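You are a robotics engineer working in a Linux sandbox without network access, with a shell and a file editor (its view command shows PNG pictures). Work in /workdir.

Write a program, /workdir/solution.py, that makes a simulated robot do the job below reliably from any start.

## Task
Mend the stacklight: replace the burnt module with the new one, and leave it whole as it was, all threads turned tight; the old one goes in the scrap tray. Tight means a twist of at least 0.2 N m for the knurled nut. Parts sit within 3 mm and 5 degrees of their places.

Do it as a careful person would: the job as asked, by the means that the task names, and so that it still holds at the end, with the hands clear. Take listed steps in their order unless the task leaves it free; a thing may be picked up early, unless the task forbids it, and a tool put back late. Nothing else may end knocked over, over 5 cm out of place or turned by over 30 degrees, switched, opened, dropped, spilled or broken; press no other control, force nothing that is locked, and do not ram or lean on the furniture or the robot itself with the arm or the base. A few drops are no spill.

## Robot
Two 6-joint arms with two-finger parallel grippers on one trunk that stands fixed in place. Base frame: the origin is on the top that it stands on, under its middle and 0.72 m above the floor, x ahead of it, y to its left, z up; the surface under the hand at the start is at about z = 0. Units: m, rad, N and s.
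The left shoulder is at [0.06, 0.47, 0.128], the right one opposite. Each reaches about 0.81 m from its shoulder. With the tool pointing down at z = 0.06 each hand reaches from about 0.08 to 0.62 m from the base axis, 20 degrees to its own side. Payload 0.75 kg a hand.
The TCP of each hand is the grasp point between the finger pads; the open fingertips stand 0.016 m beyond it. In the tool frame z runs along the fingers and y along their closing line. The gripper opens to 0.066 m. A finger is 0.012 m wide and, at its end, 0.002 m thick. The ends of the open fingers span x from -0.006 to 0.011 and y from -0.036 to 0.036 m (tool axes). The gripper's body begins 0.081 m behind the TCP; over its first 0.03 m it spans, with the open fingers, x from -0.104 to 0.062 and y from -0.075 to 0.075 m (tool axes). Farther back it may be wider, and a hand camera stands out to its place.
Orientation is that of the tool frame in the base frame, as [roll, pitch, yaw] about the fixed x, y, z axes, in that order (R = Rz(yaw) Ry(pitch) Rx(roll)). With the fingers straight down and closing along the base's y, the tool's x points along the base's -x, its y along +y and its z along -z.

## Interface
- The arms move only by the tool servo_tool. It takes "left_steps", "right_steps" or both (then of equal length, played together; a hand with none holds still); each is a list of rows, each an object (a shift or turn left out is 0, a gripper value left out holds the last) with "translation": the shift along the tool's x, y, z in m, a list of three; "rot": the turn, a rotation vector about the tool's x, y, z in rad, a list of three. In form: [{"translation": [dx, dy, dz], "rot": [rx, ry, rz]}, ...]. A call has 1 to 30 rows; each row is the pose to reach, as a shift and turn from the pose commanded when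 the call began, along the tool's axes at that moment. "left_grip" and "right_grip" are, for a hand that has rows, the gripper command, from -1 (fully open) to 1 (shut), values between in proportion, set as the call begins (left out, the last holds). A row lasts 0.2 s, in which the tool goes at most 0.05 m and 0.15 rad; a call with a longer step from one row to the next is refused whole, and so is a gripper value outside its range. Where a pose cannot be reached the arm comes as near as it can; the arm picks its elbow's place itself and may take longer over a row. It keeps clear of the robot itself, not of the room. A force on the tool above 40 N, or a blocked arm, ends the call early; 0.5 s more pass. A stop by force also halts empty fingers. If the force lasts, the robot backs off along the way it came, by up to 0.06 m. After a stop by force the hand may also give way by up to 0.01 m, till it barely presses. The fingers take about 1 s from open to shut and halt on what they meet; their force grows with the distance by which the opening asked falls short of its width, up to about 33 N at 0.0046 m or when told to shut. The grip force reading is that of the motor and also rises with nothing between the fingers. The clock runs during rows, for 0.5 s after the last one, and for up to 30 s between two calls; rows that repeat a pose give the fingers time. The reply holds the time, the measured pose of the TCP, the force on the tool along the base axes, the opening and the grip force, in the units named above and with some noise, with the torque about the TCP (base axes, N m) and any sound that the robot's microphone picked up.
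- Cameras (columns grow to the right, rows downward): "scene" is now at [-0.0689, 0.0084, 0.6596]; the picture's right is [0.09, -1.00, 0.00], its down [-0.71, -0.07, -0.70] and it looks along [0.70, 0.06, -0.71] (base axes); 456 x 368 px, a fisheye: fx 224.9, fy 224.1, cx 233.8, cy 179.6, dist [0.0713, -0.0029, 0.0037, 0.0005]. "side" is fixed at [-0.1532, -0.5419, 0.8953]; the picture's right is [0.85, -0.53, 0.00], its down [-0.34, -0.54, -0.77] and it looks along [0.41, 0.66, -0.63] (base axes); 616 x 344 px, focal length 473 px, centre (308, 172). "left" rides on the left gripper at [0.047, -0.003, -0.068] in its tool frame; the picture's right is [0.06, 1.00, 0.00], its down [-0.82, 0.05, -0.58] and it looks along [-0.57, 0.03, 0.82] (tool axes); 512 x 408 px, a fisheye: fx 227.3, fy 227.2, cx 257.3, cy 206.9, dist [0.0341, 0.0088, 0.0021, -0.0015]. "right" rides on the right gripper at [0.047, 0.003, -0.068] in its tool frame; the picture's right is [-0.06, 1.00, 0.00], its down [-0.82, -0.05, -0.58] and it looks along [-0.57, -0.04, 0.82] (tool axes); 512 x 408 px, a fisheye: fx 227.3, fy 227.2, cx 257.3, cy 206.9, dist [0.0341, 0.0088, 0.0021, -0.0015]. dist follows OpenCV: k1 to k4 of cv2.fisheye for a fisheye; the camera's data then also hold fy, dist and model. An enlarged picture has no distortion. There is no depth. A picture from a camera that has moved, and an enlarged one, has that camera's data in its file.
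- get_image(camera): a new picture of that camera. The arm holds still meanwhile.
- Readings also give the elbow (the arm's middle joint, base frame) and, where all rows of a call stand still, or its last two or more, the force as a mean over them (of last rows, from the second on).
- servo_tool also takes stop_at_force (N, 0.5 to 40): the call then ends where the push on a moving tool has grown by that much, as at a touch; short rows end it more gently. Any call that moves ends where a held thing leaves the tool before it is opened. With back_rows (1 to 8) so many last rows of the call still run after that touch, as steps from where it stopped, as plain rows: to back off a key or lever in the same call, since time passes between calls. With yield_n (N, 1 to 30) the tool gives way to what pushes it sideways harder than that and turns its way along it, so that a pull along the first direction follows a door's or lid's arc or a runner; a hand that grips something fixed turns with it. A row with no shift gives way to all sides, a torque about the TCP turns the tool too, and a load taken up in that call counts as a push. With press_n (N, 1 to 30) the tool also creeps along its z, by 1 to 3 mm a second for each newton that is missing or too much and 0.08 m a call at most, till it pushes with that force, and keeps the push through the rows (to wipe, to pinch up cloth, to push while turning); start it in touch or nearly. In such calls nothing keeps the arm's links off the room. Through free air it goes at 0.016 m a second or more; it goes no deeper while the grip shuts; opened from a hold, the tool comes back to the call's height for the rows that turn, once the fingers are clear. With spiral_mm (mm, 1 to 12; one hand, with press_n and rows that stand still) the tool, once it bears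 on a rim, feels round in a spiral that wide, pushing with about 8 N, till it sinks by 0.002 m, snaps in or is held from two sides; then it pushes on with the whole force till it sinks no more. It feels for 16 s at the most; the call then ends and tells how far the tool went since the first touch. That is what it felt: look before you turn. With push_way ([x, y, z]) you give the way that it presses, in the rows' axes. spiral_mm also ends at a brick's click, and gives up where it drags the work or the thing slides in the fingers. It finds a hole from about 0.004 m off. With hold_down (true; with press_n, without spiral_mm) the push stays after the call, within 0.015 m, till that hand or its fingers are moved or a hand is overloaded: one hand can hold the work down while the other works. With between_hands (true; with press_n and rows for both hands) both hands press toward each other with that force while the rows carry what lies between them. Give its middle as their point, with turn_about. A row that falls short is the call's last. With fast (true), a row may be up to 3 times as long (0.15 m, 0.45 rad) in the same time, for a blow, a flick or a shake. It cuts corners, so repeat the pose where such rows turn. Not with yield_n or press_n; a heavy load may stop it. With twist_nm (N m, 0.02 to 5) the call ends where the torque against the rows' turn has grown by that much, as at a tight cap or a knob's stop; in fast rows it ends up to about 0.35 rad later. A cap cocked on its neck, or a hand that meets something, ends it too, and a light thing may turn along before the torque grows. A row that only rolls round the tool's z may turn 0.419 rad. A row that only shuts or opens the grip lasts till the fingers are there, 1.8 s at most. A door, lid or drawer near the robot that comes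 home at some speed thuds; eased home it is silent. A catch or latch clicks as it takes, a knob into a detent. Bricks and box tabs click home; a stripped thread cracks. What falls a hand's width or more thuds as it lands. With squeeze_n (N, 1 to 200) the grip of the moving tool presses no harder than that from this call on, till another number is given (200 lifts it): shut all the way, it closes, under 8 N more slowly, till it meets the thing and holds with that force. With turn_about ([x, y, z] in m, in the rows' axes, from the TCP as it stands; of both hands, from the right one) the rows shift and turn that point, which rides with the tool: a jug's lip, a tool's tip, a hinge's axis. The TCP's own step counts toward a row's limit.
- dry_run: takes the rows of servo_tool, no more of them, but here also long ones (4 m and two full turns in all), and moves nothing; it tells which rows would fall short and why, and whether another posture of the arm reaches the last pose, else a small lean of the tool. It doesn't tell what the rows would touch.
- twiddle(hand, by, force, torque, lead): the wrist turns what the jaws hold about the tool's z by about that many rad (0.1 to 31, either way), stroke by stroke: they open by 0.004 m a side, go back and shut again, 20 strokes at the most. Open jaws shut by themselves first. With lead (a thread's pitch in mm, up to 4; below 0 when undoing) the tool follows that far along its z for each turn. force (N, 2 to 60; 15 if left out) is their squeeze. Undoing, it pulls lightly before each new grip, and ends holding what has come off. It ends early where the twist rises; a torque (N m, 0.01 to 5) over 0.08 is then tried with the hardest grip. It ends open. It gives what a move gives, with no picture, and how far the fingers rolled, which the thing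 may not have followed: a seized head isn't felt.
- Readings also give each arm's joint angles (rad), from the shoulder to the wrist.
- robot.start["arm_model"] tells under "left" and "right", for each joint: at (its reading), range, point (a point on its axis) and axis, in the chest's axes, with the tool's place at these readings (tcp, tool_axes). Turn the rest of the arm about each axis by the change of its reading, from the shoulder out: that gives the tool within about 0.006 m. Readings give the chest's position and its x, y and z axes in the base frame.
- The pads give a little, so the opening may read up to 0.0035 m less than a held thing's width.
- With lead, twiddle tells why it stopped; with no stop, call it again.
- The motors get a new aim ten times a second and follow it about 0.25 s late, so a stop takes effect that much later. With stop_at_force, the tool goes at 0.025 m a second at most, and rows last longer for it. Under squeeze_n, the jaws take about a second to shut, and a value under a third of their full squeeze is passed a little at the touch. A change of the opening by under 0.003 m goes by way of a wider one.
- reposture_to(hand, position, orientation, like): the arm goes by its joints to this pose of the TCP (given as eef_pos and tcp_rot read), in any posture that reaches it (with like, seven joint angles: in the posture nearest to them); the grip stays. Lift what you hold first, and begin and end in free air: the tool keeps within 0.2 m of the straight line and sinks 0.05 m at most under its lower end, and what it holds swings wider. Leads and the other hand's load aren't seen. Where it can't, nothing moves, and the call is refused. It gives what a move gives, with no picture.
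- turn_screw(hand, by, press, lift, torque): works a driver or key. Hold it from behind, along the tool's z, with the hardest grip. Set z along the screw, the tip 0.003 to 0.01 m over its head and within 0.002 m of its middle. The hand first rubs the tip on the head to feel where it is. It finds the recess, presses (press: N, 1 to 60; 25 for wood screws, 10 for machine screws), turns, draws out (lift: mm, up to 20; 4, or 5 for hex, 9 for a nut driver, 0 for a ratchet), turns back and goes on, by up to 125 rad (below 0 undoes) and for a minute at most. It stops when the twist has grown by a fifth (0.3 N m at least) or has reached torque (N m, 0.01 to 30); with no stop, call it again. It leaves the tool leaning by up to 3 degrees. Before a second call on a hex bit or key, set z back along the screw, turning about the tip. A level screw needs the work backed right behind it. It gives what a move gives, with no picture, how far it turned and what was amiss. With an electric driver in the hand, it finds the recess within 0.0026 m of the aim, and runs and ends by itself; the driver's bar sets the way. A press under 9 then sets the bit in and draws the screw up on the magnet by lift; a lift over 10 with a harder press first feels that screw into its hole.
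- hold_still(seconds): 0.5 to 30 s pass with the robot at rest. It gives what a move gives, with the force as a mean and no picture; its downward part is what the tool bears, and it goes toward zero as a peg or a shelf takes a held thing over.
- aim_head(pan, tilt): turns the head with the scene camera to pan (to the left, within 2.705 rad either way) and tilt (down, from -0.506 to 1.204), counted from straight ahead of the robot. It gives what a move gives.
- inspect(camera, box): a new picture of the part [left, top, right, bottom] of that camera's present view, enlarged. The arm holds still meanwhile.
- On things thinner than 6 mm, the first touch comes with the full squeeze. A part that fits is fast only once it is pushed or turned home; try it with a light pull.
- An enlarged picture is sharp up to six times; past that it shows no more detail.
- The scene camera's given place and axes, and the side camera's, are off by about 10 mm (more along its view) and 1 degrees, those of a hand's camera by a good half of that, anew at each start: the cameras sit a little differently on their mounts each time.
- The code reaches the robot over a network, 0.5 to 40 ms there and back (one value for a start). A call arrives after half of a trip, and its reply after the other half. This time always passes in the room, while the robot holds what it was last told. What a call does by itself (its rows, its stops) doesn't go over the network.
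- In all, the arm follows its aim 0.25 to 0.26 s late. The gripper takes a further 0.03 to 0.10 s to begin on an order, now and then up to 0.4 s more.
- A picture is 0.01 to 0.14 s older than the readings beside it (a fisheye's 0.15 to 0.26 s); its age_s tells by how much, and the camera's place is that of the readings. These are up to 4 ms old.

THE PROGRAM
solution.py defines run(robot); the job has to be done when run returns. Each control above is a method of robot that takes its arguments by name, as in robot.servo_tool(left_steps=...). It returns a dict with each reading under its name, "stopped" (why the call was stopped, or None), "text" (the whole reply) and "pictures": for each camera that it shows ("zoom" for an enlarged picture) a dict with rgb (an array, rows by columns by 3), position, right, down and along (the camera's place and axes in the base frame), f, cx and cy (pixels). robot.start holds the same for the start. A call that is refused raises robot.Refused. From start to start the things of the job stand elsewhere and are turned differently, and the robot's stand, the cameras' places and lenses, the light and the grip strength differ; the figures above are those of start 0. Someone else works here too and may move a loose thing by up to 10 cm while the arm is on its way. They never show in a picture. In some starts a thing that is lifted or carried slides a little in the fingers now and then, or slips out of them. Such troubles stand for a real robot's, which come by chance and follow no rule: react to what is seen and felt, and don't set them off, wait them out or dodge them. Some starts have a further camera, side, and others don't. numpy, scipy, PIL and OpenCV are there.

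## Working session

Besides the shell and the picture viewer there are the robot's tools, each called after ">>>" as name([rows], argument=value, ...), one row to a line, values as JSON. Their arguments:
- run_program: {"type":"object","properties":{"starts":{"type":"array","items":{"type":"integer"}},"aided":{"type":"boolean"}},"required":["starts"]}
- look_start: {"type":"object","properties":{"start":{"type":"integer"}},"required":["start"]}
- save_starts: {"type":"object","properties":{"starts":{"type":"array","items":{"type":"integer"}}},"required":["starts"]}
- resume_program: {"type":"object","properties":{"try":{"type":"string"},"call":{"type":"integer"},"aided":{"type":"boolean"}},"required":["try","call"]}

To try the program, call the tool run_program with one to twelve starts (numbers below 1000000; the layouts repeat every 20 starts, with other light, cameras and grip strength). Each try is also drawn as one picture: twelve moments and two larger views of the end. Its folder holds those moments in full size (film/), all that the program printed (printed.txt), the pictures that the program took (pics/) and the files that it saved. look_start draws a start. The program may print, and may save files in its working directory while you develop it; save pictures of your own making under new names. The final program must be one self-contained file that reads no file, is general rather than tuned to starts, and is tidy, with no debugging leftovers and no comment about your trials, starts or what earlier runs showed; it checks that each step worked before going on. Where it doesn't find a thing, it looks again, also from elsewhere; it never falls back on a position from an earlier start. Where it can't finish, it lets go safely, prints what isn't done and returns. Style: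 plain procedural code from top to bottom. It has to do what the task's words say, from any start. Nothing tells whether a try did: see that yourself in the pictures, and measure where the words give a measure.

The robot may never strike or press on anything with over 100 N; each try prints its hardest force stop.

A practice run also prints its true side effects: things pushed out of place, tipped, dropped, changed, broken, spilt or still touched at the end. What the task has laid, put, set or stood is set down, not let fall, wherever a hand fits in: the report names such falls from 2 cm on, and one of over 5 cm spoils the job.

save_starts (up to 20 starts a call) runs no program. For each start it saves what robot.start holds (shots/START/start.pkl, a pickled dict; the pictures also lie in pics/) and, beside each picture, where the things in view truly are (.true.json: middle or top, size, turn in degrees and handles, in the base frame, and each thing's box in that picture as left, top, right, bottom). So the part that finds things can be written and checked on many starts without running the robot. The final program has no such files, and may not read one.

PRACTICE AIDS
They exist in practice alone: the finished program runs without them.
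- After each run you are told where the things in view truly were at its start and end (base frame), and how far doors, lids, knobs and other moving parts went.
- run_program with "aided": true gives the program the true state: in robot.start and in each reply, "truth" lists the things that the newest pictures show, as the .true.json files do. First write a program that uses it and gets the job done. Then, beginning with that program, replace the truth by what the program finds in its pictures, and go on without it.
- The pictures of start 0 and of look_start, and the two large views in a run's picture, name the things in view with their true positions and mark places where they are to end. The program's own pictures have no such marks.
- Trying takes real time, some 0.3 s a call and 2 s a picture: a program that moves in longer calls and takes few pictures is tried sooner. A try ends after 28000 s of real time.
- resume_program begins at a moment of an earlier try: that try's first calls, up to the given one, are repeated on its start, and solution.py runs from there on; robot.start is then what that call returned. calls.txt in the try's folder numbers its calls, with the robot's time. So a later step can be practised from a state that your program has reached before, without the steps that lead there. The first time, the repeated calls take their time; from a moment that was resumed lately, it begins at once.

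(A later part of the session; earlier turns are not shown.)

```bash
cd /workdir && wc -l src.py && awk 'length>120' src.py | wc -l && sed -n 1,420p src.py
```

```text
1666 src.py
0
"""Mend the stacklight: strip it down to the burnt module, scrap that, fit the new one and rebuild it.

Units are m, rad, N and s. A pose is a pair (position, axes). A part's pose is that of the middle of its top face.
"""
from contextlib import suppress
from itertools import chain, islice, product
from types import SimpleNamespace as Record

import cv2
import numpy as np
from scipy.ndimage import maximum_filter
from scipy.optimize import least_squares
from scipy.spatial.transform import Rotation

UP = np.array([0.0, 0.0, 1.0])
HANDS = ("left", "right")

# The product. Its parts are made of cylinders (bodies). Rings are their circular edges that show from above or below,
# rims those that show from the side; all are (radius, how far below the top face). Flanks are (radius, from, to).
# A part's depth is how far down the fingertips take it.
RADIUS = 0.027
FLANGE = (0.042, 0.003)
ROD_TOP = 0.215
THREAD_START = 0.205
PITCH = 0.001
NUT = dict(height=0.022, radius=0.013, bodies=[(0.013, 0.0134), (0.01, 0.022)],
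           rings=[(0.00345, 0), (0.004, 0.022), (0.0096, 0.022)], rims=[(0.0125, 0), (0.0126, 0.0134), (0.0097, 0.022)],
           flanks=[(0.0128, 0.0015, 0.012), (0.01, 0.015, 0.021)])
COVER = dict(height=0.011, radius=RADIUS, bodies=[(RADIUS, 0.011)], rings=[(0.0061, 0), (RADIUS, 0)],
             rims=[(RADIUS, 0), (RADIUS, 0.011)], flanks=[(RADIUS, 0.001, 0.01)])
BUZZER, MODULE = (dict(height=height, radius=RADIUS, bodies=[(RADIUS, height)],
                       rings=[(radius, below) for radius in (0.0051, 0.009, 0.0248, RADIUS) for below in (0, height)],
                       rims=[(RADIUS, below) for below in (0, 0.003, height - 0.003, height)],
                       flanks=[(0.0262, 0.005, height - 0.005)]) for height in (0.022, 0.032))
PARTS = {
    "nut": dict(top=0.221, depth=0.014, colour="brass", **NUT),
    "cover": dict(top=0.199, depth=0.0075, colour="dark", **COVER),
    "buzzer": dict(top=0.188, depth=0.016, colour="grey", **BUZZER),
    "red module": dict(top=0.166, depth=0.020, colour="red", **MODULE),
    "burnt module": dict(top=0.134, depth=0.012, colour="brass", **MODULE),
    "new module": dict(top=0.134, depth=0.012, colour="yellow", **MODULE),
    "green module": dict(top=0.102, depth=0.012, colour="green", **MODULE),
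}
HUES = dict(red=(-40, 35), brass=(35, 73), yellow=(73, 120))
TRAY_FLOOR = 0.004
TO_DO = dict(bench="take the {} off", tray="put the {} in the scrap tray", stack="put the {} on",
             tight="screw the {} tight")

# The wrist's twist at which the nut counts as tight, with a margin over the 0.2 N m that the job asks for, and the
# lesser twist that will do where the fingers keep sliding on it.
TIGHT = 0.35
FIRM = 0.27
FINE_TURN = 0.08
TOUCH = 5.0
TIPPING_LEAN = np.radians(36)

# The hand, in its tool frame. Boxes are (x from, x to, |y| from, |y| to, z from, z to).
TIP = 0.016
TIP_X = (-0.0017, 0.0083)
OPENING = 0.0663
HAND_BOXES = np.array([
    (-0.006, 0.011, 0.033, 0.040, 0.004, TIP),
    (-0.015, 0.016, 0.033, 0.052, -0.020, 0.004),
    (-0.035, 0.030, 0.033, 0.075, -0.081, -0.020),
    (0.025, 0.070, -0.025, 0.025, -0.081, -0.058),
    (-0.104, 0.062, -0.075, 0.075, -0.111, -0.081),
    (-0.110, 0.065, -0.085, 0.085, -0.160, -0.111),
])
FOREARM_RADIUS = 0.04
NEAREST_WALL = 0.115

# Outlines are fitted at no more than so many pixels a metre.
FINEST = 3700

# The top-down map of the bench.
CELL = 0.003
GRID = np.stack(np.meshgrid(np.arange(-0.1, 0.7, CELL), np.arange(-0.6, 0.6, CELL), [0.0], indexing="ij"), -1)[:, :, 0]


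class GiveUp(Exception):
    """The job cannot be finished."""


class Setback(Exception):
    """A step failed in a way that a fresh look and a new attempt may put right."""


# ---------------------------------------------------------------- geometry

def unit(v):
    return v / np.maximum(np.linalg.norm(v, axis=-1, keepdims=True), 1e-12)


def turn(vector):
    return Rotation.from_rotvec(vector).as_matrix()


def turn_vector(axes):
    return Rotation.from_matrix(axes).as_rotvec()


def swing(a, b):
    """The least turn that takes the direction a to the direction b."""
    return turn(unit(np.cross(a, b)) * np.arctan2(np.linalg.norm(np.cross(a, b)), a @ b))


def facing(yaw, lean):
    """Tool axes with the fingers down, their tips leaning out towards the heading yaw."""
    return turn(yaw * UP) @ turn([0, -lean, 0]) @ np.diag([-1.0, 1.0, -1.0])


def heading(v):
    return np.arctan2(v[1], v[0])


def level(yaw):
    return np.array([np.cos(yaw), np.sin(yaw), 0.0])


def apart(a, b):
    """The level distance between points."""
    return np.linalg.norm((a - b)[..., :2], axis=-1)


def circle(count):
    angles = np.linspace(0, 2 * np.pi, count, endpoint=False)
    return np.c_[np.cos(angles), np.sin(angles), np.zeros(count)]


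def above(pose, height):
    return pose[0] + height * UP, pose[1]


def is_standing(pose):
    return pose[1][2, 2] > 0.9


def between(a, b, shares):
    """Poses on the straight way from pose a to pose b."""
    whole = turn_vector(b[1] @ a[1].T)
    return [(a[0] + s * (b[0] - a[0]), turn(s * whole) @ a[1]) for s in shares]


def steps_between(a, b, shift, angle):
    """How many steps of at most that shift and angle lead from pose a to pose b."""
    turned = np.linalg.norm(turn_vector(b[1] @ a[1].T))
    return int(np.ceil(max(np.linalg.norm(b[0] - a[0]) / shift, turned / angle, 1)))


# ---------------------------------------------------------------- fitting outlines to a picture

def as_picture(data):
    return Record(rgb=data["rgb"], position=np.array(data["position"], float),
                  axes=np.array([data["right"], data["down"], data["along"]], float).T,
                  focal=np.array([data["f"], data.get("fy", data["f"])]), middle=np.array([data["cx"], data["cy"]]),
                  dist=data["dist"] if data.get("model") == "fisheye" else None,
                  tones=cv2.GaussianBlur(16 * np.sqrt(data["rgb"].astype(np.float32)), (0, 0), 1.0))


def against_mat(picture, detail):
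    """The picture with outlines against the green mat brought out, and only that share of all other edges."""
    logs = np.log(cv2.GaussianBlur(picture.rgb.astype(np.float32), (0, 0), 1.5) + 8)
    red = logs[..., 0] - logs[..., 1]
    unlike = cv2.morphologyEx(np.minimum(abs(red - np.median(red)), 0.16), cv2.MORPH_CLOSE, np.ones((5, 5), np.uint8))
    return Record(**{**vars(picture), "tones": np.dstack([detail * picture.tones, 350 * unlike])})


def reduced(picture, scale):
    """A picture with its edges made smaller by that scale, where that is under 1."""
    if scale >= 1:
        return picture
    tones = cv2.resize(picture.tones, None, fx=scale, fy=scale, interpolation=cv2.INTER_AREA)
    return Record(**{**vars(picture), "tones": tones, "focal": scale * picture.focal, "middle": scale * picture.middle})


def pixels(picture, points):
    """Where points show in a picture, as (column, row) of its array."""
    seen = (points - picture.position) @ picture.axes
    if picture.dist is None:
        scale = 1 / np.maximum(seen[..., 2], 1e-3)
    else:
        off = np.maximum(np.linalg.norm(seen[..., :2], axis=-1), 1e-9)
        angle = np.minimum(np.arctan2(off, seen[..., 2]), 1.6)
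        scale = angle * (1 + sum(k * angle ** (2 * i + 2) for i, k in enumerate(picture.dist))) / off
    return picture.middle - 0.5 + picture.focal * seen[..., :2] * scale[..., None]


def sample(image, where):
    where = where.astype(np.float32)
    return cv2.remap(image, where[..., 0], where[..., 1], cv2.INTER_LINEAR)


def in_view(picture, where):
    return np.all((where > 3) & (where < np.array(picture.tones.shape[1::-1]) - 4), axis=-1)


def edge_lines(picture, points, tangents):
    """The pixels of points on an outline, and the outline's normals there."""
    where = pixels(picture, points)
    along = unit(pixels(picture, points + 1e-4 * tangents) - where)
    return where, np.c_[along[:, 1], -along[:, 0]]


def finger_outline():
    """Points and tangents on the edges of the open fingertips, in the tool frame."""
    points, tangents = [], []
    for side in (-1, 1):
        far, near = (np.array([x, side * OPENING / 2, TIP]) for x in TIP_X)
        for corner, way, length in ((far, [1, 0, 0], 0.008), (far, [-0.37, 0.104 * side, -1], 0.02),
                                    (near + [0, 0.0018 * side, 0], [0.19, 0.46 * side, -1], 0.02)):
            points.append(corner + np.outer(np.linspace(0.002, length, 14), way))
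            tangents.append(np.tile(way, (14, 1)))
    return np.vstack(points), np.vstack(tangents)


def hidden(points, eye, bodies):
    """Which points lie behind one of these bodies as seen from eye, all in the part's frame."""
    sight = eye - points + 1e-9
    nearest = -(points * sight)[:, :2].sum(1) / (sight[:, :2] ** 2).sum(1)
    behind = np.zeros(len(points), bool)
    for radius, below in bodies:
        enter, leave = np.sort((np.array([5e-5 - below, -5e-5]) - points[:, 2:]) / sight[:, 2:]).clip(0, 1).T
        passing = apart(points + np.clip(nearest, enter, leave)[:, None] * sight, 0)
        behind |= (leave > enter) & (passing < radius - 1e-6)
    return behind


def ring_outline(rings, bodies, eye):
    """Points and tangents on those arcs of a round part's rings that show clearly from eye, in the part's frame."""
    points, tangents = [], []
    for radius, below in rings:
        out = circle(int(72 * np.sqrt(radius / RADIUS)))
        ring = radius * out - below * UP
        clear = ~hidden(ring, eye, bodies)
        if radius == RADIUS and (eye[2] < -below if below else eye[2] > 0):
            clear &= ((eye - ring) * out).sum(1) < 0
        points.append(ring[clear])
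        tangents.append(np.cross(UP, out[clear]))
    return np.vstack(points), np.vstack(tangents)


def knurl_outline(nut, eye):
    """Points and tangents on the twelve-pointed edges of the nut's knurl."""
    corners = circle(24) * np.tile([0.013, 0.0121], 12)[:, None]
    sides = np.roll(corners, -1, axis=0) - corners
    star = np.vstack([corners + share * sides for share in (0.25, 0.5, 0.75)])
    near, below = unit(star) @ unit(eye * [1, 1, 0]) > 0.7, nut.bodies[0][1]
    points, tangents = np.vstack([star, star - below * UP]), np.tile(unit(sides), (6, 1))
    clear = np.r_[near | (eye[2] > 0), near | (eye[2] < -below)] & ~hidden(points, eye, nut.bodies[1:])
    return points[clear], tangents[clear]


def side_outline(part, eye):
    """Points and tangents on the flanks and rims of a part that is seen from the side."""
    points, tangents = [], []
    for radius, start, end in part.flanks:
        half = np.arccos(radius / max(apart(eye, 0), radius))
        for angle in (heading(eye) - half, heading(eye) + half):
            points += [radius * level(angle) - below * UP for below in np.linspace(start, end, 14)]
            tangents += [UP] * 14
    near = np.arcsin(np.linspace(-0.88, 0.88, 18))
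    for radius, below in part.rims:
        for angle in heading(eye) + np.r_[near, near + np.pi]:
            points.append(radius * level(angle) - below * UP)
            tangents.append(level(angle + np.pi / 2))
    points, tangents = np.array(points), np.array(tangents)
    clear = ~hidden(points * [1.045, 1.045, 1], eye, part.bodies)
    return points[clear], tangents[clear]


def part_outline(part, eye):
    """Points and tangents on the edges that a part shows to an eye, in the part's frame."""
    rise = abs(unit(eye + part.height / 2 * UP)[2])
    pieces = [ring_outline(part.rings, part.bodies, eye)] if rise > 0.4 else []
    if rise < 0.65:
        pieces.append(side_outline(part, eye))
    elif part.name == "nut":
        pieces.append(knurl_outline(part, eye))
    return tuple(np.vstack(piece) for piece in zip(*pieces))


def best_shifts(picture, points, tangents, span, step):
    """The few shifts within span that lay an outline best on the picture's edges, each with its score."""
    down, right = np.gradient(picture.tones, axis=(0, 1))
    xx, yy, xy = (right * right).sum(2), (down * down).sum(2), (right * down).sum(2)
    strength = np.sqrt(xx + yy) + 1e-3
    field = np.dstack([xx - yy, 2 * xy]) / (strength * (strength + 5))[..., None]
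    blur = 0.6 * step * picture.focal[0] / np.linalg.norm(points.mean(0) - picture.position)
    field = cv2.GaussianBlur(field, (0, 0), max(blur, 0.7))
    ticks = [d * np.arange(-np.ceil(s / d), np.ceil(s / d) + 1) for s, d in zip(span, (step, step, 1.5 * step))]
    shifts = np.stack(np.meshgrid(*ticks, indexing="ij"), -1)
    nx, ny = edge_lines(picture, points, tangents)[1].T
    wanted = np.c_[nx * nx - ny * ny, 2 * nx * ny]
    score = np.array([(sample(field, pixels(picture, layer.reshape(-1, 1, 3) + points)) * wanted).sum((1, 2))
                      for layer in shifts]).reshape(shifts.shape[:3])
    peaks = score == maximum_filter(score, 3)
    return sorted(zip(score[peaks], shifts[peaks]), key=lambda peak: -peak[0])[:10]


def snap_to_edges(picture, outline, pose, tilt):
    """Refines a pose, which may tilt by about that much. Gives it and the share of the outline that lies on edges."""
    centre, axes = pose
    for reach in (7, 4, 2.5, 2):
        points, tangents = outline((picture.position - centre) @ axes)
        where, normals = edge_lines(picture, centre + points @ axes.T, tangents @ axes.T)
        shown = in_view(picture, where)
        if shown.sum() < 20:
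            return (centre, axes), 0.0
        points, where, normals = points[shown], where[shown], normals[shown]
        offsets = np.arange(-reach - 1.5, reach + 1.6, 0.5)
        profile = sample(picture.tones, where[:, None] + offsets[:, None] * normals[:, None])
        slope = np.linalg.norm(profile[:, 4:] - profile[:, :-4], axis=2) / 2
        before, at, after, offsets = slope[:, :-2], slope[:, 1:-1], slope[:, 2:], offsets[3:-3]
        crests = (at >= before) & (at >= after)
        best = np.argmax(crests * np.sqrt(np.minimum(at, 12)) * np.exp(-(offsets / reach) ** 2), axis=1)
        before, at, after = (values[np.arange(len(best)), best] for values in (before, at, after))
        fine = 0.25 * np.clip((before - after) / np.minimum(before - 2 * at + after, -1e-6), -1, 1)
        edges = where + (offsets[best] + fine)[:, None] * normals
        weight = np.clip((at - 1) / 3, 0, 1) * crests.any(1)

        def misses(change):
            moved = centre + change[:3] + points @ (turn(change[3:]) @ axes).T
            return ((pixels(picture, moved) - edges) * normals).sum(1)

        def costs(change):
            tilted = turn(change[3:]) @ axes[:, 2] - pose[1][:, 2]
            return np.r_[weight * misses(change), change[:3] / 0.01, change[3:] / 0.1, tilted / tilt]

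        change = least_squares(costs, np.zeros(6), loss="cauchy", f_scale=max(0.5, reach / 5),
                               x_scale=[1e-3] * 3 + [1e-2] * 3, max_nfev=12).x
        support = float(np.sum(weight * (np.abs(misses(change)) < 1.3)) / len(shown))
        centre, axes = centre + change[:3], turn(change[3:]) @ axes
    return (centre, axes), support


def fit_outline(picture, outline, guesses, span, tilt):
    """The pose within span of one of the guesses at which an outline fits the picture best, and how well (0 to 1)."""
    picture = reduced(picture, FINEST * np.linalg.norm(guesses[0][0] - picture.position) / picture.focal[0])
    starts, step = [], np.clip(span[0] / 10, 0.001, 0.002)
    for centre, axes in guesses:
        points, tangents = outline((picture.position - centre) @ axes)
        starts += [(score / len(points), (centre + shift, axes))
                   for score, shift in best_shifts(picture, centre + points @ axes.T, tangents @ axes.T, span, step)]
    starts.sort(key=lambda start: -start[0])

    def refined(best, start):
        pose, support = snap_to_edges(picture, outline, start, tilt)
        is_near = any(np.all(abs(pose[0] - guess[0]) < np.add(span, 0.008)) for guess in guesses)
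        return (pose, support) if is_near and support > best[1] else best

    best = (guesses[0], 0.0)
    for rank, (_, start) in enumerate(starts[:10 + len(guesses) // 2]):
        if rank < 4 or best[1] < 0.85:
            best = refined(best, start)
    (centre, axes), support = best
    for farther in (-0.08, -0.04, 0.04, 0.08) if support < 0.85 else ():
        best = refined(best, (centre + farther * (centre - picture.position), axes))
    return best


# ---------------------------------------------------------------- reading the bench by its colours

def colour_masks(picture):
    """Masks of the colours that matter, with the light's cast taken from the pale green mat."""
    logs = np.log(cv2.GaussianBlur(picture.rgb.astype(np.float32), (0, 0), 0.7) + 8)
    tints = np.dstack([logs[..., 0] - logs[..., 1], logs[..., 2] - logs[..., 1], logs.max(2)])
    bench = sample(tints, pixels(picture, GRID[50:170:3, 70:330:3])).reshape(-1, 3)
    pale = bench[(bench[:, 0] < -0.04) & (bench[:, 0] > -0.3) & (bench[:, 1] < 0) & (bench[:, 2] > 4)]
    cast = np.median(pale, axis=0) if len(pale) > 50 else np.array([-0.12, -0.18, 5.05])
    red, blue, light = (tints - cast - [0.16, 0.16, 0]).transpose(2, 0, 1)
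    mat = (abs(red + 0.17) < 0.1) & (abs(blue + 0.16) < 0.15) & (light > -1)
    plain = ~mat & (abs(red) < 0.2) & (abs(blue + 0.05) < 0.25)
    masks = dict(mat=mat, white=plain & (light > 0.1), dark=plain & (light < -0.35), grey=plain & (light < 0.3),
                 red=(red > 0.6) & (blue > -0.5), green=(red < -0.45) & (blue < -0.2), blue=(blue > 0.2) & (red < -0.2),
                 yellow=(blue < -0.6) & (abs(red - 0.03) < 0.15) & (light > -0.1),
                 brass=(blue < -0.45) & (red > 0.13) & (red < 0.6) & (light < 0.25))
    return {name: mask.astype(np.float32) for name, mask in masks.items()}


def top_view(picture, mask, height):
    """A mask as a map of the bench, for things that stand that high."""
    return sample(mask, pixels(picture, GRID + height * UP))


def mean_around(chart, inner, outer):
    """For each cell of a map, its mean over a ring about that cell."""
    ticks = CELL * np.arange(-int(outer / CELL), int(outer / CELL) + 1)
    radii = np.hypot(*np.meshgrid(ticks, ticks))
    kernel = ((radii >= inner) & (radii <= outer)).astype(np.float32)
    return cv2.filter2D(chart, -1, kernel / kernel.sum())


def best_cell(score):
    cell = np.unravel_index(np.argmax(score), score.shape)
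    return GRID[cell].copy(), score[cell]


def spot_stacklight(picture):
    """The foot of the column that shows red above green, or None."""
    masks = colour_masks(picture)
    wall = GRID + 0.8 * RADIUS * unit((picture.position - GRID) * [1, 1, 0])
    bands = [mean_around(sample(masks[colour], pixels(picture, wall + height * UP)), 0, 0.018)
             for colour, height in (("red", 0.150), ("green", 0.086))]
    foot, score = best_cell(bands[0] * bands[1])
    return foot if score > 0.08 else None


def spot_tray(picture):
    """The middle of the blue tray's floor, or None where it doesn't show whole."""
    blue = top_view(picture, colour_masks(picture)["blue"], 0.02) > 0.5
    blue = cv2.morphologyEx(blue.astype(np.uint8), cv2.MORPH_OPEN, np.ones((3, 3), np.uint8))
    for contour in cv2.findContours(blue, cv2.RETR_EXTERNAL, cv2.CHAIN_APPROX_NONE)[0]:
        (column, row), sides, _ = cv2.minAreaRect(contour)
        if min(sides) * CELL > 0.095 and max(sides) * CELL < 0.15 and cv2.contourArea(contour) * CELL ** 2 > 0.008:
            return GRID[0, 0] + [row * CELL, column * CELL, TRAY_FLOOR]
    return None


def leaflet_points(picture):
    """Points on the sloping white boards that stand behind the work."""
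```

```bash
cd /workdir && sed -n 420,850p src.py
```

```text
    """Points on the sloping white boards that stand behind the work."""
    white = top_view(picture, colour_masks(picture)["white"], 0) * (GRID[..., 0] > 0.25)
    white = cv2.morphologyEx((white > 0.5).astype(np.uint8), cv2.MORPH_OPEN, np.ones((5, 5), np.uint8))
    labels = cv2.connectedComponents(white)[1]
    white = np.isin(labels, labels[-12:]) & (labels > 0)
    front = np.where(white.any(0), GRID[white.argmax(0), 0, 0], 1.0)
    front = -maximum_filter(-front, 15)
    return np.array([[x + 0.73 * z, y, z] for x, y in zip(front[::6], GRID[0, ::6, 1])
                     for z in np.arange(0, 0.28, 0.027)])


def room_outboard(picture, arm):
    """How far the mat reaches beyond an arm's shoulder, where a wall may stand."""
    out = np.arange(0, 0.4, 0.005)
    lines = [[[x, arm.shoulder[1] + np.sign(arm.shoulder[1]) * y, 0] for y in out] for x in np.arange(0.15, 0.7, 0.01)]
    mat = sample(colour_masks(picture)["mat"], pixels(picture, np.array(lines))).mean(0)
    return max([NEAREST_WALL, *out[mat > 0.15]])


def hide_stacklight(picture, foot, mask):
    """A mask without what the stacklight covers."""
    column = np.vstack([foot + (RADIUS + 0.006) * circle(16) + z * UP for z in (0.0, 0.23)])
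    return cv2.fillConvexPoly(mask.copy(), cv2.convexHull(np.round(pixels(picture, column)).astype(np.int32)), 0)


def spot_part(job, picture, part):
    """The likeliest places of a loose part, best first."""
    masks = colour_masks(picture)
    own = top_view(picture, hide_stacklight(picture, job.foot, masks[part.colour]), 0.75 * part.height)
    mat = top_view(picture, masks["mat"], 0.75 * part.height)
    ground = np.maximum(mat, top_view(picture, masks["blue"], 0.75 * part.height))
    own, alike = (maximum_filter(own, 5) * (1 - ground), 0.7 * (1 - ground)) if part.name == "nut" else (own, own)
    inner, outer = part.radius + 0.008, part.radius + 0.02
    score = mean_around(own - 0.5 * mat, 0, part.radius) - mean_around(alike, inner, outer)
    score[mean_around(ground, inner, outer) < 0.15] = 0
    for other in job.parts.values():
        if other is not part and other.place in ("bench", "tray"):
            score[apart(GRID, other.pose[0]) < other.radius + 0.005] *= 0.3
    distance = apart(GRID, part.pose[0])
    score *= np.exp(-(distance / 0.45) ** 2) * (distance < (0.3 if part.name == "nut" else 0.6))
    places = []
    while len(places) < 3:
        place, value = best_cell(score)
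        if value < 0.12:
            break
        places.append(place + part.height * UP)
        score[apart(GRID, place) < 0.045] = 0
    return places


# ---------------------------------------------------------------- the arms' reach and their room

def describe_arm(start, hand):
    model = start["arm_model"][hand]
    shoulder, elbow, wrist, tcp = (np.array(p) for p in (*(model["point"][i] for i in (1, 3, 5)), model["tcp"]))
    position, axes = read_pose(start, hand)
    camera = as_picture(start["pictures"][hand])
    return Record(name=hand, shoulder=shoulder + start["chest position"], upper=np.linalg.norm(elbow - shoulder),
                  fore=np.linalg.norm(wrist - elbow), length=np.linalg.norm(tcp - wrist),
                  bend_limit=model["range"][5][1] - 0.04, roll_limit=model["range"][6][1] - 0.25,
                  home=(shoulder * [1, 1, 0] + [0.24, 0, 0.33], facing(0, 0)), aim=(position, axes), camera=camera,
                  mount=((camera.position - position) @ axes, axes.T @ camera.axes), camera_error=None, held=None,
                  outboard=NEAREST_WALL)


def posture(arm, pose):
    """The wrist's place, the elbow's place and the wrist's roll for a tool pose, or None where it is out of reach."""
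    position, axes = pose
    wrist = position - arm.length * axes[:, 2]
    line = wrist - arm.shoulder
    stretch = np.linalg.norm(line)
    if stretch > arm.upper + arm.fore - 0.012 or apart(wrist, arm.shoulder) < 0.13:
        return None
    along = (stretch ** 2 + arm.upper ** 2 - arm.fore ** 2) / (2 * stretch)
    rise = unit(np.cross(line, np.cross(UP, line)))
    elbow = arm.shoulder + along * line / stretch + np.sqrt(arm.upper ** 2 - along ** 2) * rise
    if max(abs(elbow[1]) + 0.075, abs(wrist[1]) + 0.11) > abs(arm.shoulder[1]) + arm.outboard:
        return None
    forearm = unit(wrist - elbow)
    hinge = unit(np.cross(forearm, axes[:, 2]))
    roll = np.arctan2(-hinge @ axes[:, 0], hinge @ axes[:, 1])
    if not 0.4 < np.arccos(forearm @ axes[:, 2]) < arm.bend_limit or abs(roll) > arm.roll_limit:
        return None
    return Record(wrist=wrist, elbow=elbow, roll=roll)


def tall_things(job):
    """Points on all that an arm could run into: the stacklight as it now stands, the leaflets and the robot itself."""
    top = max(part.top for part in job.parts.values() if part.place == "stack" and part.radius == RADIUS)
    points = [job.foot + RADIUS * circle(14) + z * UP for z in np.arange(top, 0.03, -0.015)]
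    rod = 0.013 if job.parts["nut"].place == "stack" else 0.003
    points += [job.foot + rod * circle(6) + z * UP for z in np.arange(0.221, top - 0.01, -0.01)]
    points += [0.08 * circle(20)] + [0.03 * circle(10) + z * UP for z in np.arange(0, 0.6, 0.03)]
    for arm in job.arms.values():
        points += [arm.shoulder * [1, 1, 0] + 0.1 * circle(24) + z * UP for z in (0.03, 0.08, 0.13)]
    return np.vstack(points + [job.leaflet])


def room(arm, pose, things):
    """How far the hand, its load and the forearm stay from the nearest of these points; -1 out of reach."""
    joints = posture(arm, pose)
    if joints is None:
        return -1.0
    position, axes = pose
    local = (things - position) @ axes
    local = local[np.linalg.norm(local, axis=1) < 0.3]
    gaps = [0.1]
    if len(local):
        folded = np.c_[local[:, 0], abs(local[:, 1]), local[:, 2]][:, None]
        outside = np.maximum(np.maximum(HAND_BOXES[:, ::2] - folded, folded - HAND_BOXES[:, 1::2]), 0)
        gaps.append(np.linalg.norm(outside, axis=2).min())
    if len(local) and arm.held is not None:
        centre, part_axes = arm.held.in_hand
        inside = (local - centre) @ part_axes
        endways = np.maximum(np.maximum(inside[:, 2], -arm.held.height - inside[:, 2]), 0)
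        gaps.append(np.hypot(np.maximum(apart(inside, 0) - arm.held.radius, 0), endways).min())
    line = joints.elbow - joints.wrist
    share = np.clip((things - joints.wrist) @ line / (line @ line), -0.05, 1)
    gaps.append(np.linalg.norm(things - joints.wrist - share[:, None] * line, axis=1).min() - FOREARM_RADIUS)
    return min(gaps)


def plan_route(job, arm, goal):
    """The corners of a short way from the arm's pose to goal that keeps clear of things, or None."""
    things, start = tall_things(job), arm.aim
    margin = min(0.022, 0.8 * max(room(arm, goal, things), 0.004), 0.8 * max(room(arm, start, things), 0.004))
    halfway = (start[0] + goal[0]) / 2
    inward = unit((arm.shoulder - halfway) * [1, 1, 0])
    routes = []
    for first in (0, 0.06, 0.12, 0.18, 0.23):
        for last in (0, 0.06, 0.12, 0.18, 0.23):
            a, b = (start[0] + first * UP, start[1]), (goal[0] + last * UP, goal[1])
            routes.append([start, a, b, goal])
            for spot in (a[0], b[0], halfway * [1, 1, 0] + [0.08, 0, max(a[0][2], b[0][2])]):
                turning = [(spot, axes) for axes in (a[1], facing(heading(spot - arm.shoulder), 0), b[1])]
                routes.append([start, a, *turning, b, goal])
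            for pull, lean in ((0, 0), (0, 0.3), (0.08, 0), (0.16, 0), (-0.08, 0.3)):
                for height in ((a[0][2] + b[0][2]) / 2, max(a[0][2], b[0][2])):
                    middle = (halfway * [1, 1, 0] + height * UP + pull * inward, facing(heading(-inward), lean))
                    routes.append([start, a, middle, b, goal])
    routes.sort(key=lambda route: sum(0.03 + np.linalg.norm(a[0] - b[0]) for a, b in zip(route, route[1:])))
    overstretched, known = posture(arm, start) is None, {}

    def is_allowed(pose):
        gap = room(arm, pose, things)
        return gap >= margin or (gap < 0 and overstretched and np.linalg.norm(pose[0] - start[0]) < 0.05)

    def is_clear(a, b):
        key = b"".join(array.tobytes() for array in (*a, *b))
        if key not in known:
            count = steps_between(a, b, 0.015, 0.1)
            known[key] = all(is_allowed(pose) for pose in between(a, b, np.arange(count, 0, -1) / count))
        return known[key]

    for route in routes:
        legs = [(a, b) for a, b in zip(route, route[1:]) if np.linalg.norm(a[0] - b[0]) + abs(a[1] - b[1]).sum() > 0]
        if all(is_clear(a, b) for a, b in legs):
            return [b for _, b in legs]
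    return None


# ---------------------------------------------------------------- moving

def read_pose(reading, hand):
    return np.array(reading[hand + "_eef_pos"]), Rotation.from_euler("xyz", reading[hand + "_tcp_rot"]).as_matrix()


def tool_pose(job, arm):
    return read_pose(job.reading, arm.name)


def grip_width(job, arm):
    return job.reading[arm.name + "_grip_width"]


def has_hold(job, arm):
    """Whether the fingers still squeeze the part that they took."""
    return grip_width(job, arm) > 2 * arm.held.radius - 0.008 and job.reading[arm.name + "_grasp_force"] > 8


def upthrust(job, arm):
    """The upward force on the tool, with the joints' friction in it."""
    return job.reading[arm.name + "_force"][2]


def play(job, arm, poses, **options):
    """Sends the arm through these poses, one a row. False where the robot stopped short."""
    for first in range(0, len(poses), 30):
        batch, (position, axes) = poses[first:first + 30], arm.aim
        rows = [{"translation": ((p - position) @ axes).tolist(), "rot": turn_vector(axes.T @ a).tolist()}
                for p, a in batch]
        job.reading = job.robot.servo_tool(**{arm.name + "_steps": rows}, **options)
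        fell_short = job.reading["stopped"] or "out of reach" in job.reading["text"]
        arm.aim = tool_pose(job, arm) if fell_short else batch[-1]
        if arm.held is not None and not has_hold(job, arm):
            raise Setback(f"the {arm.held.name} left the fingers")
        if job.reading["stopped"]:
            return False
    return True


def glide(job, arm, corners, speed=0.04):
    """Moves through poses in straight lines, easing in and out of each."""
    poses, start = [], arm.aim
    for corner in corners:
        count = steps_between(start, corner, speed / 1.5, 0.09)
        shares = np.arange(1, count + 1) / count
        poses += between(start, corner, shares ** 2 * (3 - 2 * shares))
        start = corner
    if not play(job, arm, poses):
        raise Setback(f"the {arm.name} arm was stopped on its way")


def shift(job, arm, change, speed=0.02):
    glide(job, arm, [(arm.aim[0] + change, arm.aim[1])], speed)


def close_in(job, arm, goal):
    """A short move to a pose, which makes up for how far the tool now trails its aim."""
    position, axes = tool_pose(job, arm)
    glide(job, arm, [(arm.aim[0] + goal[0] - position, goal[1] @ axes.T @ arm.aim[1])], 0.02)


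def travel(job, arm, goal):
    """Takes a hand to a pose in free air, after the other one has made way."""
    for other in job.arms.values():
        if other is not arm and np.linalg.norm(other.aim[0] - other.home[0]) > 0.05:
            follow_route(job, other, other.home)
    follow_route(job, arm, goal)


def clear_the_view(job):
    for arm in job.arms.values():
        follow_route(job, arm, arm.home)


def follow_route(job, arm, goal):
    route = plan_route(job, arm, goal)
    if route is None:
        raise Setback(f"the {arm.name} arm has no clear way")
    glide(job, arm, route)


def set_fingers(job, arm, width, lift=0.0):
    """Opens the fingers to a width, or shuts them with 0."""
    if width > 0:
        arm.held = None
    command = float(np.clip(1 - width / 0.033, -1, 1))
    play(job, arm, [(arm.aim[0] + lift * UP, arm.aim[1])], **{arm.name + "_grip": command})


def slack(arm):
    """About how far the aim can run ahead of the tool before the joints' friction gives way."""
    return 0.002 + 0.011 * apart(arm.aim[0], arm.shoulder)


def lower(job, arm, point, goal, axis, step=0.003, steer=0.8):
    """Lowers a point of the tool frame along axis to goal in short steps, steering it on to that line.

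    Gives how far the aim has run ahead where something bears the hand first, and 0 where the point got there.
    """
    lead, friction = 0.0, max(upthrust(job, arm), 3.0)
    position, axes = tool_pose(job, arm)
    for _ in range(80):
        off = position + axes @ point - goal
        height = off @ axis
        if height < 0.0006:
            return 0.0
        drop = min(step, max(height, 0.001))
        sideways = np.clip(steer * (height * axis - off), -0.003, 0.003)
        if not play(job, arm, [(arm.aim[0] - drop * axis + sideways, arm.aim[1])]):
            return 1e-4
        position, axes = tool_pose(job, arm)
        sunk = height - (position + axes @ point - goal) @ axis
        lead = max(lead + drop - sunk, 1e-4)
        push = upthrust(job, arm) - friction
        if push > TOUCH or lead > 3 * slack(arm):
            return lead
        if push < TOUCH / 3 and sunk > 0.7 * drop:
            lead = 0.0
    raise Setback(f"the {arm.name} hand does not come down")


# ---------------------------------------------------------------- looking

def survey(job):
    """A picture of the bench from the head, set right by where the hand found the stacklight."""
    picture = as_picture(job.robot.inspect(camera="scene", box=job.scene_box)["pictures"]["zoom"])
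    picture.position += job.scene_error
    return picture


def hand_picture(job, arm, points=None):
    """The hand camera's whole picture, or an enlarged one of these points, once the arm has come to rest."""
    job.reading = job.robot.hold_still(seconds=0.6)
    if points is None:
        picture = as_picture(job.robot.get_image(camera=arm.name)["pictures"][arm.name])
    else:
        position, axes = tool_pose(job, arm)
        arm.camera.position, arm.camera.axes = position + axes @ arm.mount[0], axes @ arm.mount[1]
        where = pixels(arm.camera, points + (0 if arm.camera_error is None else axes @ arm.camera_error))
        half = np.clip(np.ptp(where, axis=0).max() / 2 + 6, 45, 135)
        size = np.array(arm.camera.rgb.shape[1::-1])
        middle = np.clip((where.min(0) + where.max(0)) / 2, half, size - half)
        box = [int(edge) for edge in (*(middle - half), *(middle + half))]
        picture = as_picture(job.robot.inspect(camera=arm.name, box=box)["pictures"]["zoom"])
    axes = picture.axes @ arm.mount[1].T
    picture.tool = (picture.position - axes @ arm.mount[0], axes)
    if arm.camera_error is not None:
        picture.position -= axes @ arm.camera_error
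    return picture


def calibrate_camera(job, arm):
    """Learns how far the hand's camera sits off its given place from where it shows the open fingertips."""
    if arm.camera_error is not None:
        return
    points, tangents = finger_outline()
    for roll in (0, 0.4, -0.8, 0):
        if roll:
            glide(job, arm, [(arm.aim[0], arm.aim[1] @ turn(roll * UP))])
        position, axes = tool_pose(job, arm)
        picture = hand_picture(job, arm, position + (points * [2, 1.15, 1]) @ axes.T)
        (centre, _), support = fit_outline(picture, lambda eye: (points, tangents), [picture.tool], (0.026,) * 3, 1e-4)
        if support > 0.7:
            arm.camera_error = (centre - picture.tool[0]) @ picture.tool[1]
            return
    raise GiveUp(f"the {arm.name} camera does not show its fingertips")


def has_its_colour(picture, part, pose):
    """Whether the top face in this pose can be that part's, going by the quarter of it that has the least glare."""
    face, hub = (np.log(8.0 + sample(picture.rgb, pixels(picture, pose[0] + points @ pose[1].T))).reshape(-1, 3)
                 for points in (np.multiply.outer(radii, circle(24)) for radii in ([0.012, 0.017, 0.022], [0.007])))
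    red, green, blue = np.median(face[np.argsort(face[:, 2])[:len(face) // 4]], axis=0)
    if np.hypot(red - green, green - blue) > 0.28:
        low, high = HUES.get(part.colour, (0, 0))
        return low < np.degrees(np.arctan2(green - blue, red - green)) < high
    if part.colour == "dark":
        return np.median(face[:, 1]) - np.median(hub[:, 1]) < 0.17
    return part.colour == "grey" or green > 5.5


def is_brass(picture, point):
    """Whether a picture mostly shows the colour or the glint of brass around a point."""
    patch = np.multiply.outer([0.004, 0.006, 0.008], circle(24)) @ swing(UP, unit(picture.position - point)).T
    red, green, blue = np.log(8.0 + sample(picture.rgb, pixels(picture, point + patch))).T
    return np.mean(((red - blue > 0.4) | (green > 5)) & (green - blue < 1.15)) > 0.6


def fit_part(picture, part, guesses, span, tilt):
    if part.name == "nut" and abs(guesses[0][1][2, 2]) > 0.5:
        spins = [turn(spin * UP) for spin in np.radians([0, 7.5, 15, 22.5])]
        guesses = [(centre, axes @ spin) for centre, axes in guesses for spin in spins]
    return fit_outline(picture, lambda eye: part_outline(part, eye), guesses, (span[0], span[0], span[1]), tilt)


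def fit_loose(picture, part, standing, span):
    """Fits a part on the bench in whichever way it has come to rest: standing, on its head or on its side."""
    foot, upright = standing[0] - part.height * UP, standing[1]
    fits = [fit_part(picture, part, [standing], span, 0.03)]
    if part.name == "nut":
        on_head = fit_part(picture, part, [(foot, upright @ turn([np.pi, 0, 0]))], span, 0.08)
        fits = [on_head] if on_head[1] > 0.8 else fits + [on_head]
    if max(support for _, support in fits) < 0.85:
        yaws = np.radians(np.arange(0, 360 if part.name == "nut" else 180, 15))
        for tilt in np.radians([90, 71] if part.name == "nut" else [90]):
            lying = [upright @ turn(yaw * UP) @ turn([0, tilt, 0]) for yaw in yaws]
            guesses = [(foot + part.radius * UP + part.height / 2 * axes[:, 2], axes) for axes in lying]
            fits.append(fit_part(against_mat(picture, 0.25), part, guesses, span, 0.08))
    pose, support = max(fits, key=lambda fit: fit[1])
    return pose, support if part.name != "nut" or is_brass(picture, body_middle(part, pose)) else 0.0


def look_at(job, arm, part, guesses, span, tilt, loose=False):
    """Measures a part's pose with the hand's camera, within span (level, up) of a guess. None where it isn't there."""
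    centre, axes = guesses[0]
    rim = [centre + ((part.radius + span[0]) * circle(12) - below * UP) @ axes.T + rise * UP
           for rise in (-span[1], span[1]) for below in (0, part.height)]
    picture = hand_picture(job, arm, np.vstack(rim))
    if loose:
        pose, support = fit_loose(picture, part, guesses[0], span)
    else:
        pose, support = fit_part(picture, part, guesses, span, tilt)
    has_face = part.name != "nut" and arm.held is None and is_standing(pose)
    if support < 0.6 or (has_face and not has_its_colour(picture, part, pose)):
        return None
    position, axes = picture.tool
    part.in_hand = ((pose[0] - position) @ axes, axes.T @ pose[1])
    return pose


def look_in_hand(job, arm):
    """Measures anew how the held part sits between the fingers, where it may have slid or swivelled."""
    part = arm.held
    position, axes = tool_pose(job, arm)
    centre, part_axes = part.in_hand
    for span, swivels in (((0.004, 0.005), [0]), ((0.009, 0.012), [0, -0.2, 0.2, -0.4, 0.4, -0.6, 0.6])):
        guesses = [(position + axes @ (pad_point(part) + swivel @ (centre * [1, 0, 1] - pad_point(part))),
                    axes @ swivel @ part_axes) for swivel in (turn([0, angle, 0]) for angle in swivels)]
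        if look_at(job, arm, part, guesses, span, 0.03 if len(swivels) == 1 else 0.1):
            return
    raise Setback(f"the {part.name} does not show properly in the hand")


def measure_upright(job, arm):
    """The rod's direction, from the stacklight's flange to its nut. None where the flange doesn't show."""
    below = PARTS["nut"]["top"] - FLANGE[1]
    flange, column = [(FLANGE[0], below)], [(RADIUS + 0.001, below)]
    picture = against_mat(hand_picture(job, arm, on_rod(job, FLANGE[1]) + (FLANGE[0] + 0.03) * circle(12)), 0)
    upright = job.upright
    for span in (0.03, 0.005):
        (centre, axes), support = fit_outline(picture, lambda eye: ring_outline(flange, column, eye),
                                              [(job.nut_home, upright)], (span, span, 0.002), 1e-3)
        upright = swing(UP, unit(job.nut_home - centre + below * axes[:, 2]))
    return upright if support > 0.6 else None


def measure_rod(job, span, tilt):
    """Measures where the nut sits on the cover and which way the rod runs, backing away where they don't show."""
    arm, nut = job.worker, job.parts["nut"]
    nut_on_cover = Record(**{**vars(nut), "rings": nut.rings + [(RADIUS, nut.height)], "radius": RADIUS})
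    for _ in range(4):
        pose = look_at(job, arm, nut_on_cover, [(job.nut_home, job.upright)], span, tilt)
        if pose is not None:
            job.nut_home = pose[0]
            upright = measure_upright(job, arm)
            if upright is not None:
                job.upright = upright
                return
        shift(job, arm, arm.aim[1] @ [0.012, 0, -0.008])
```

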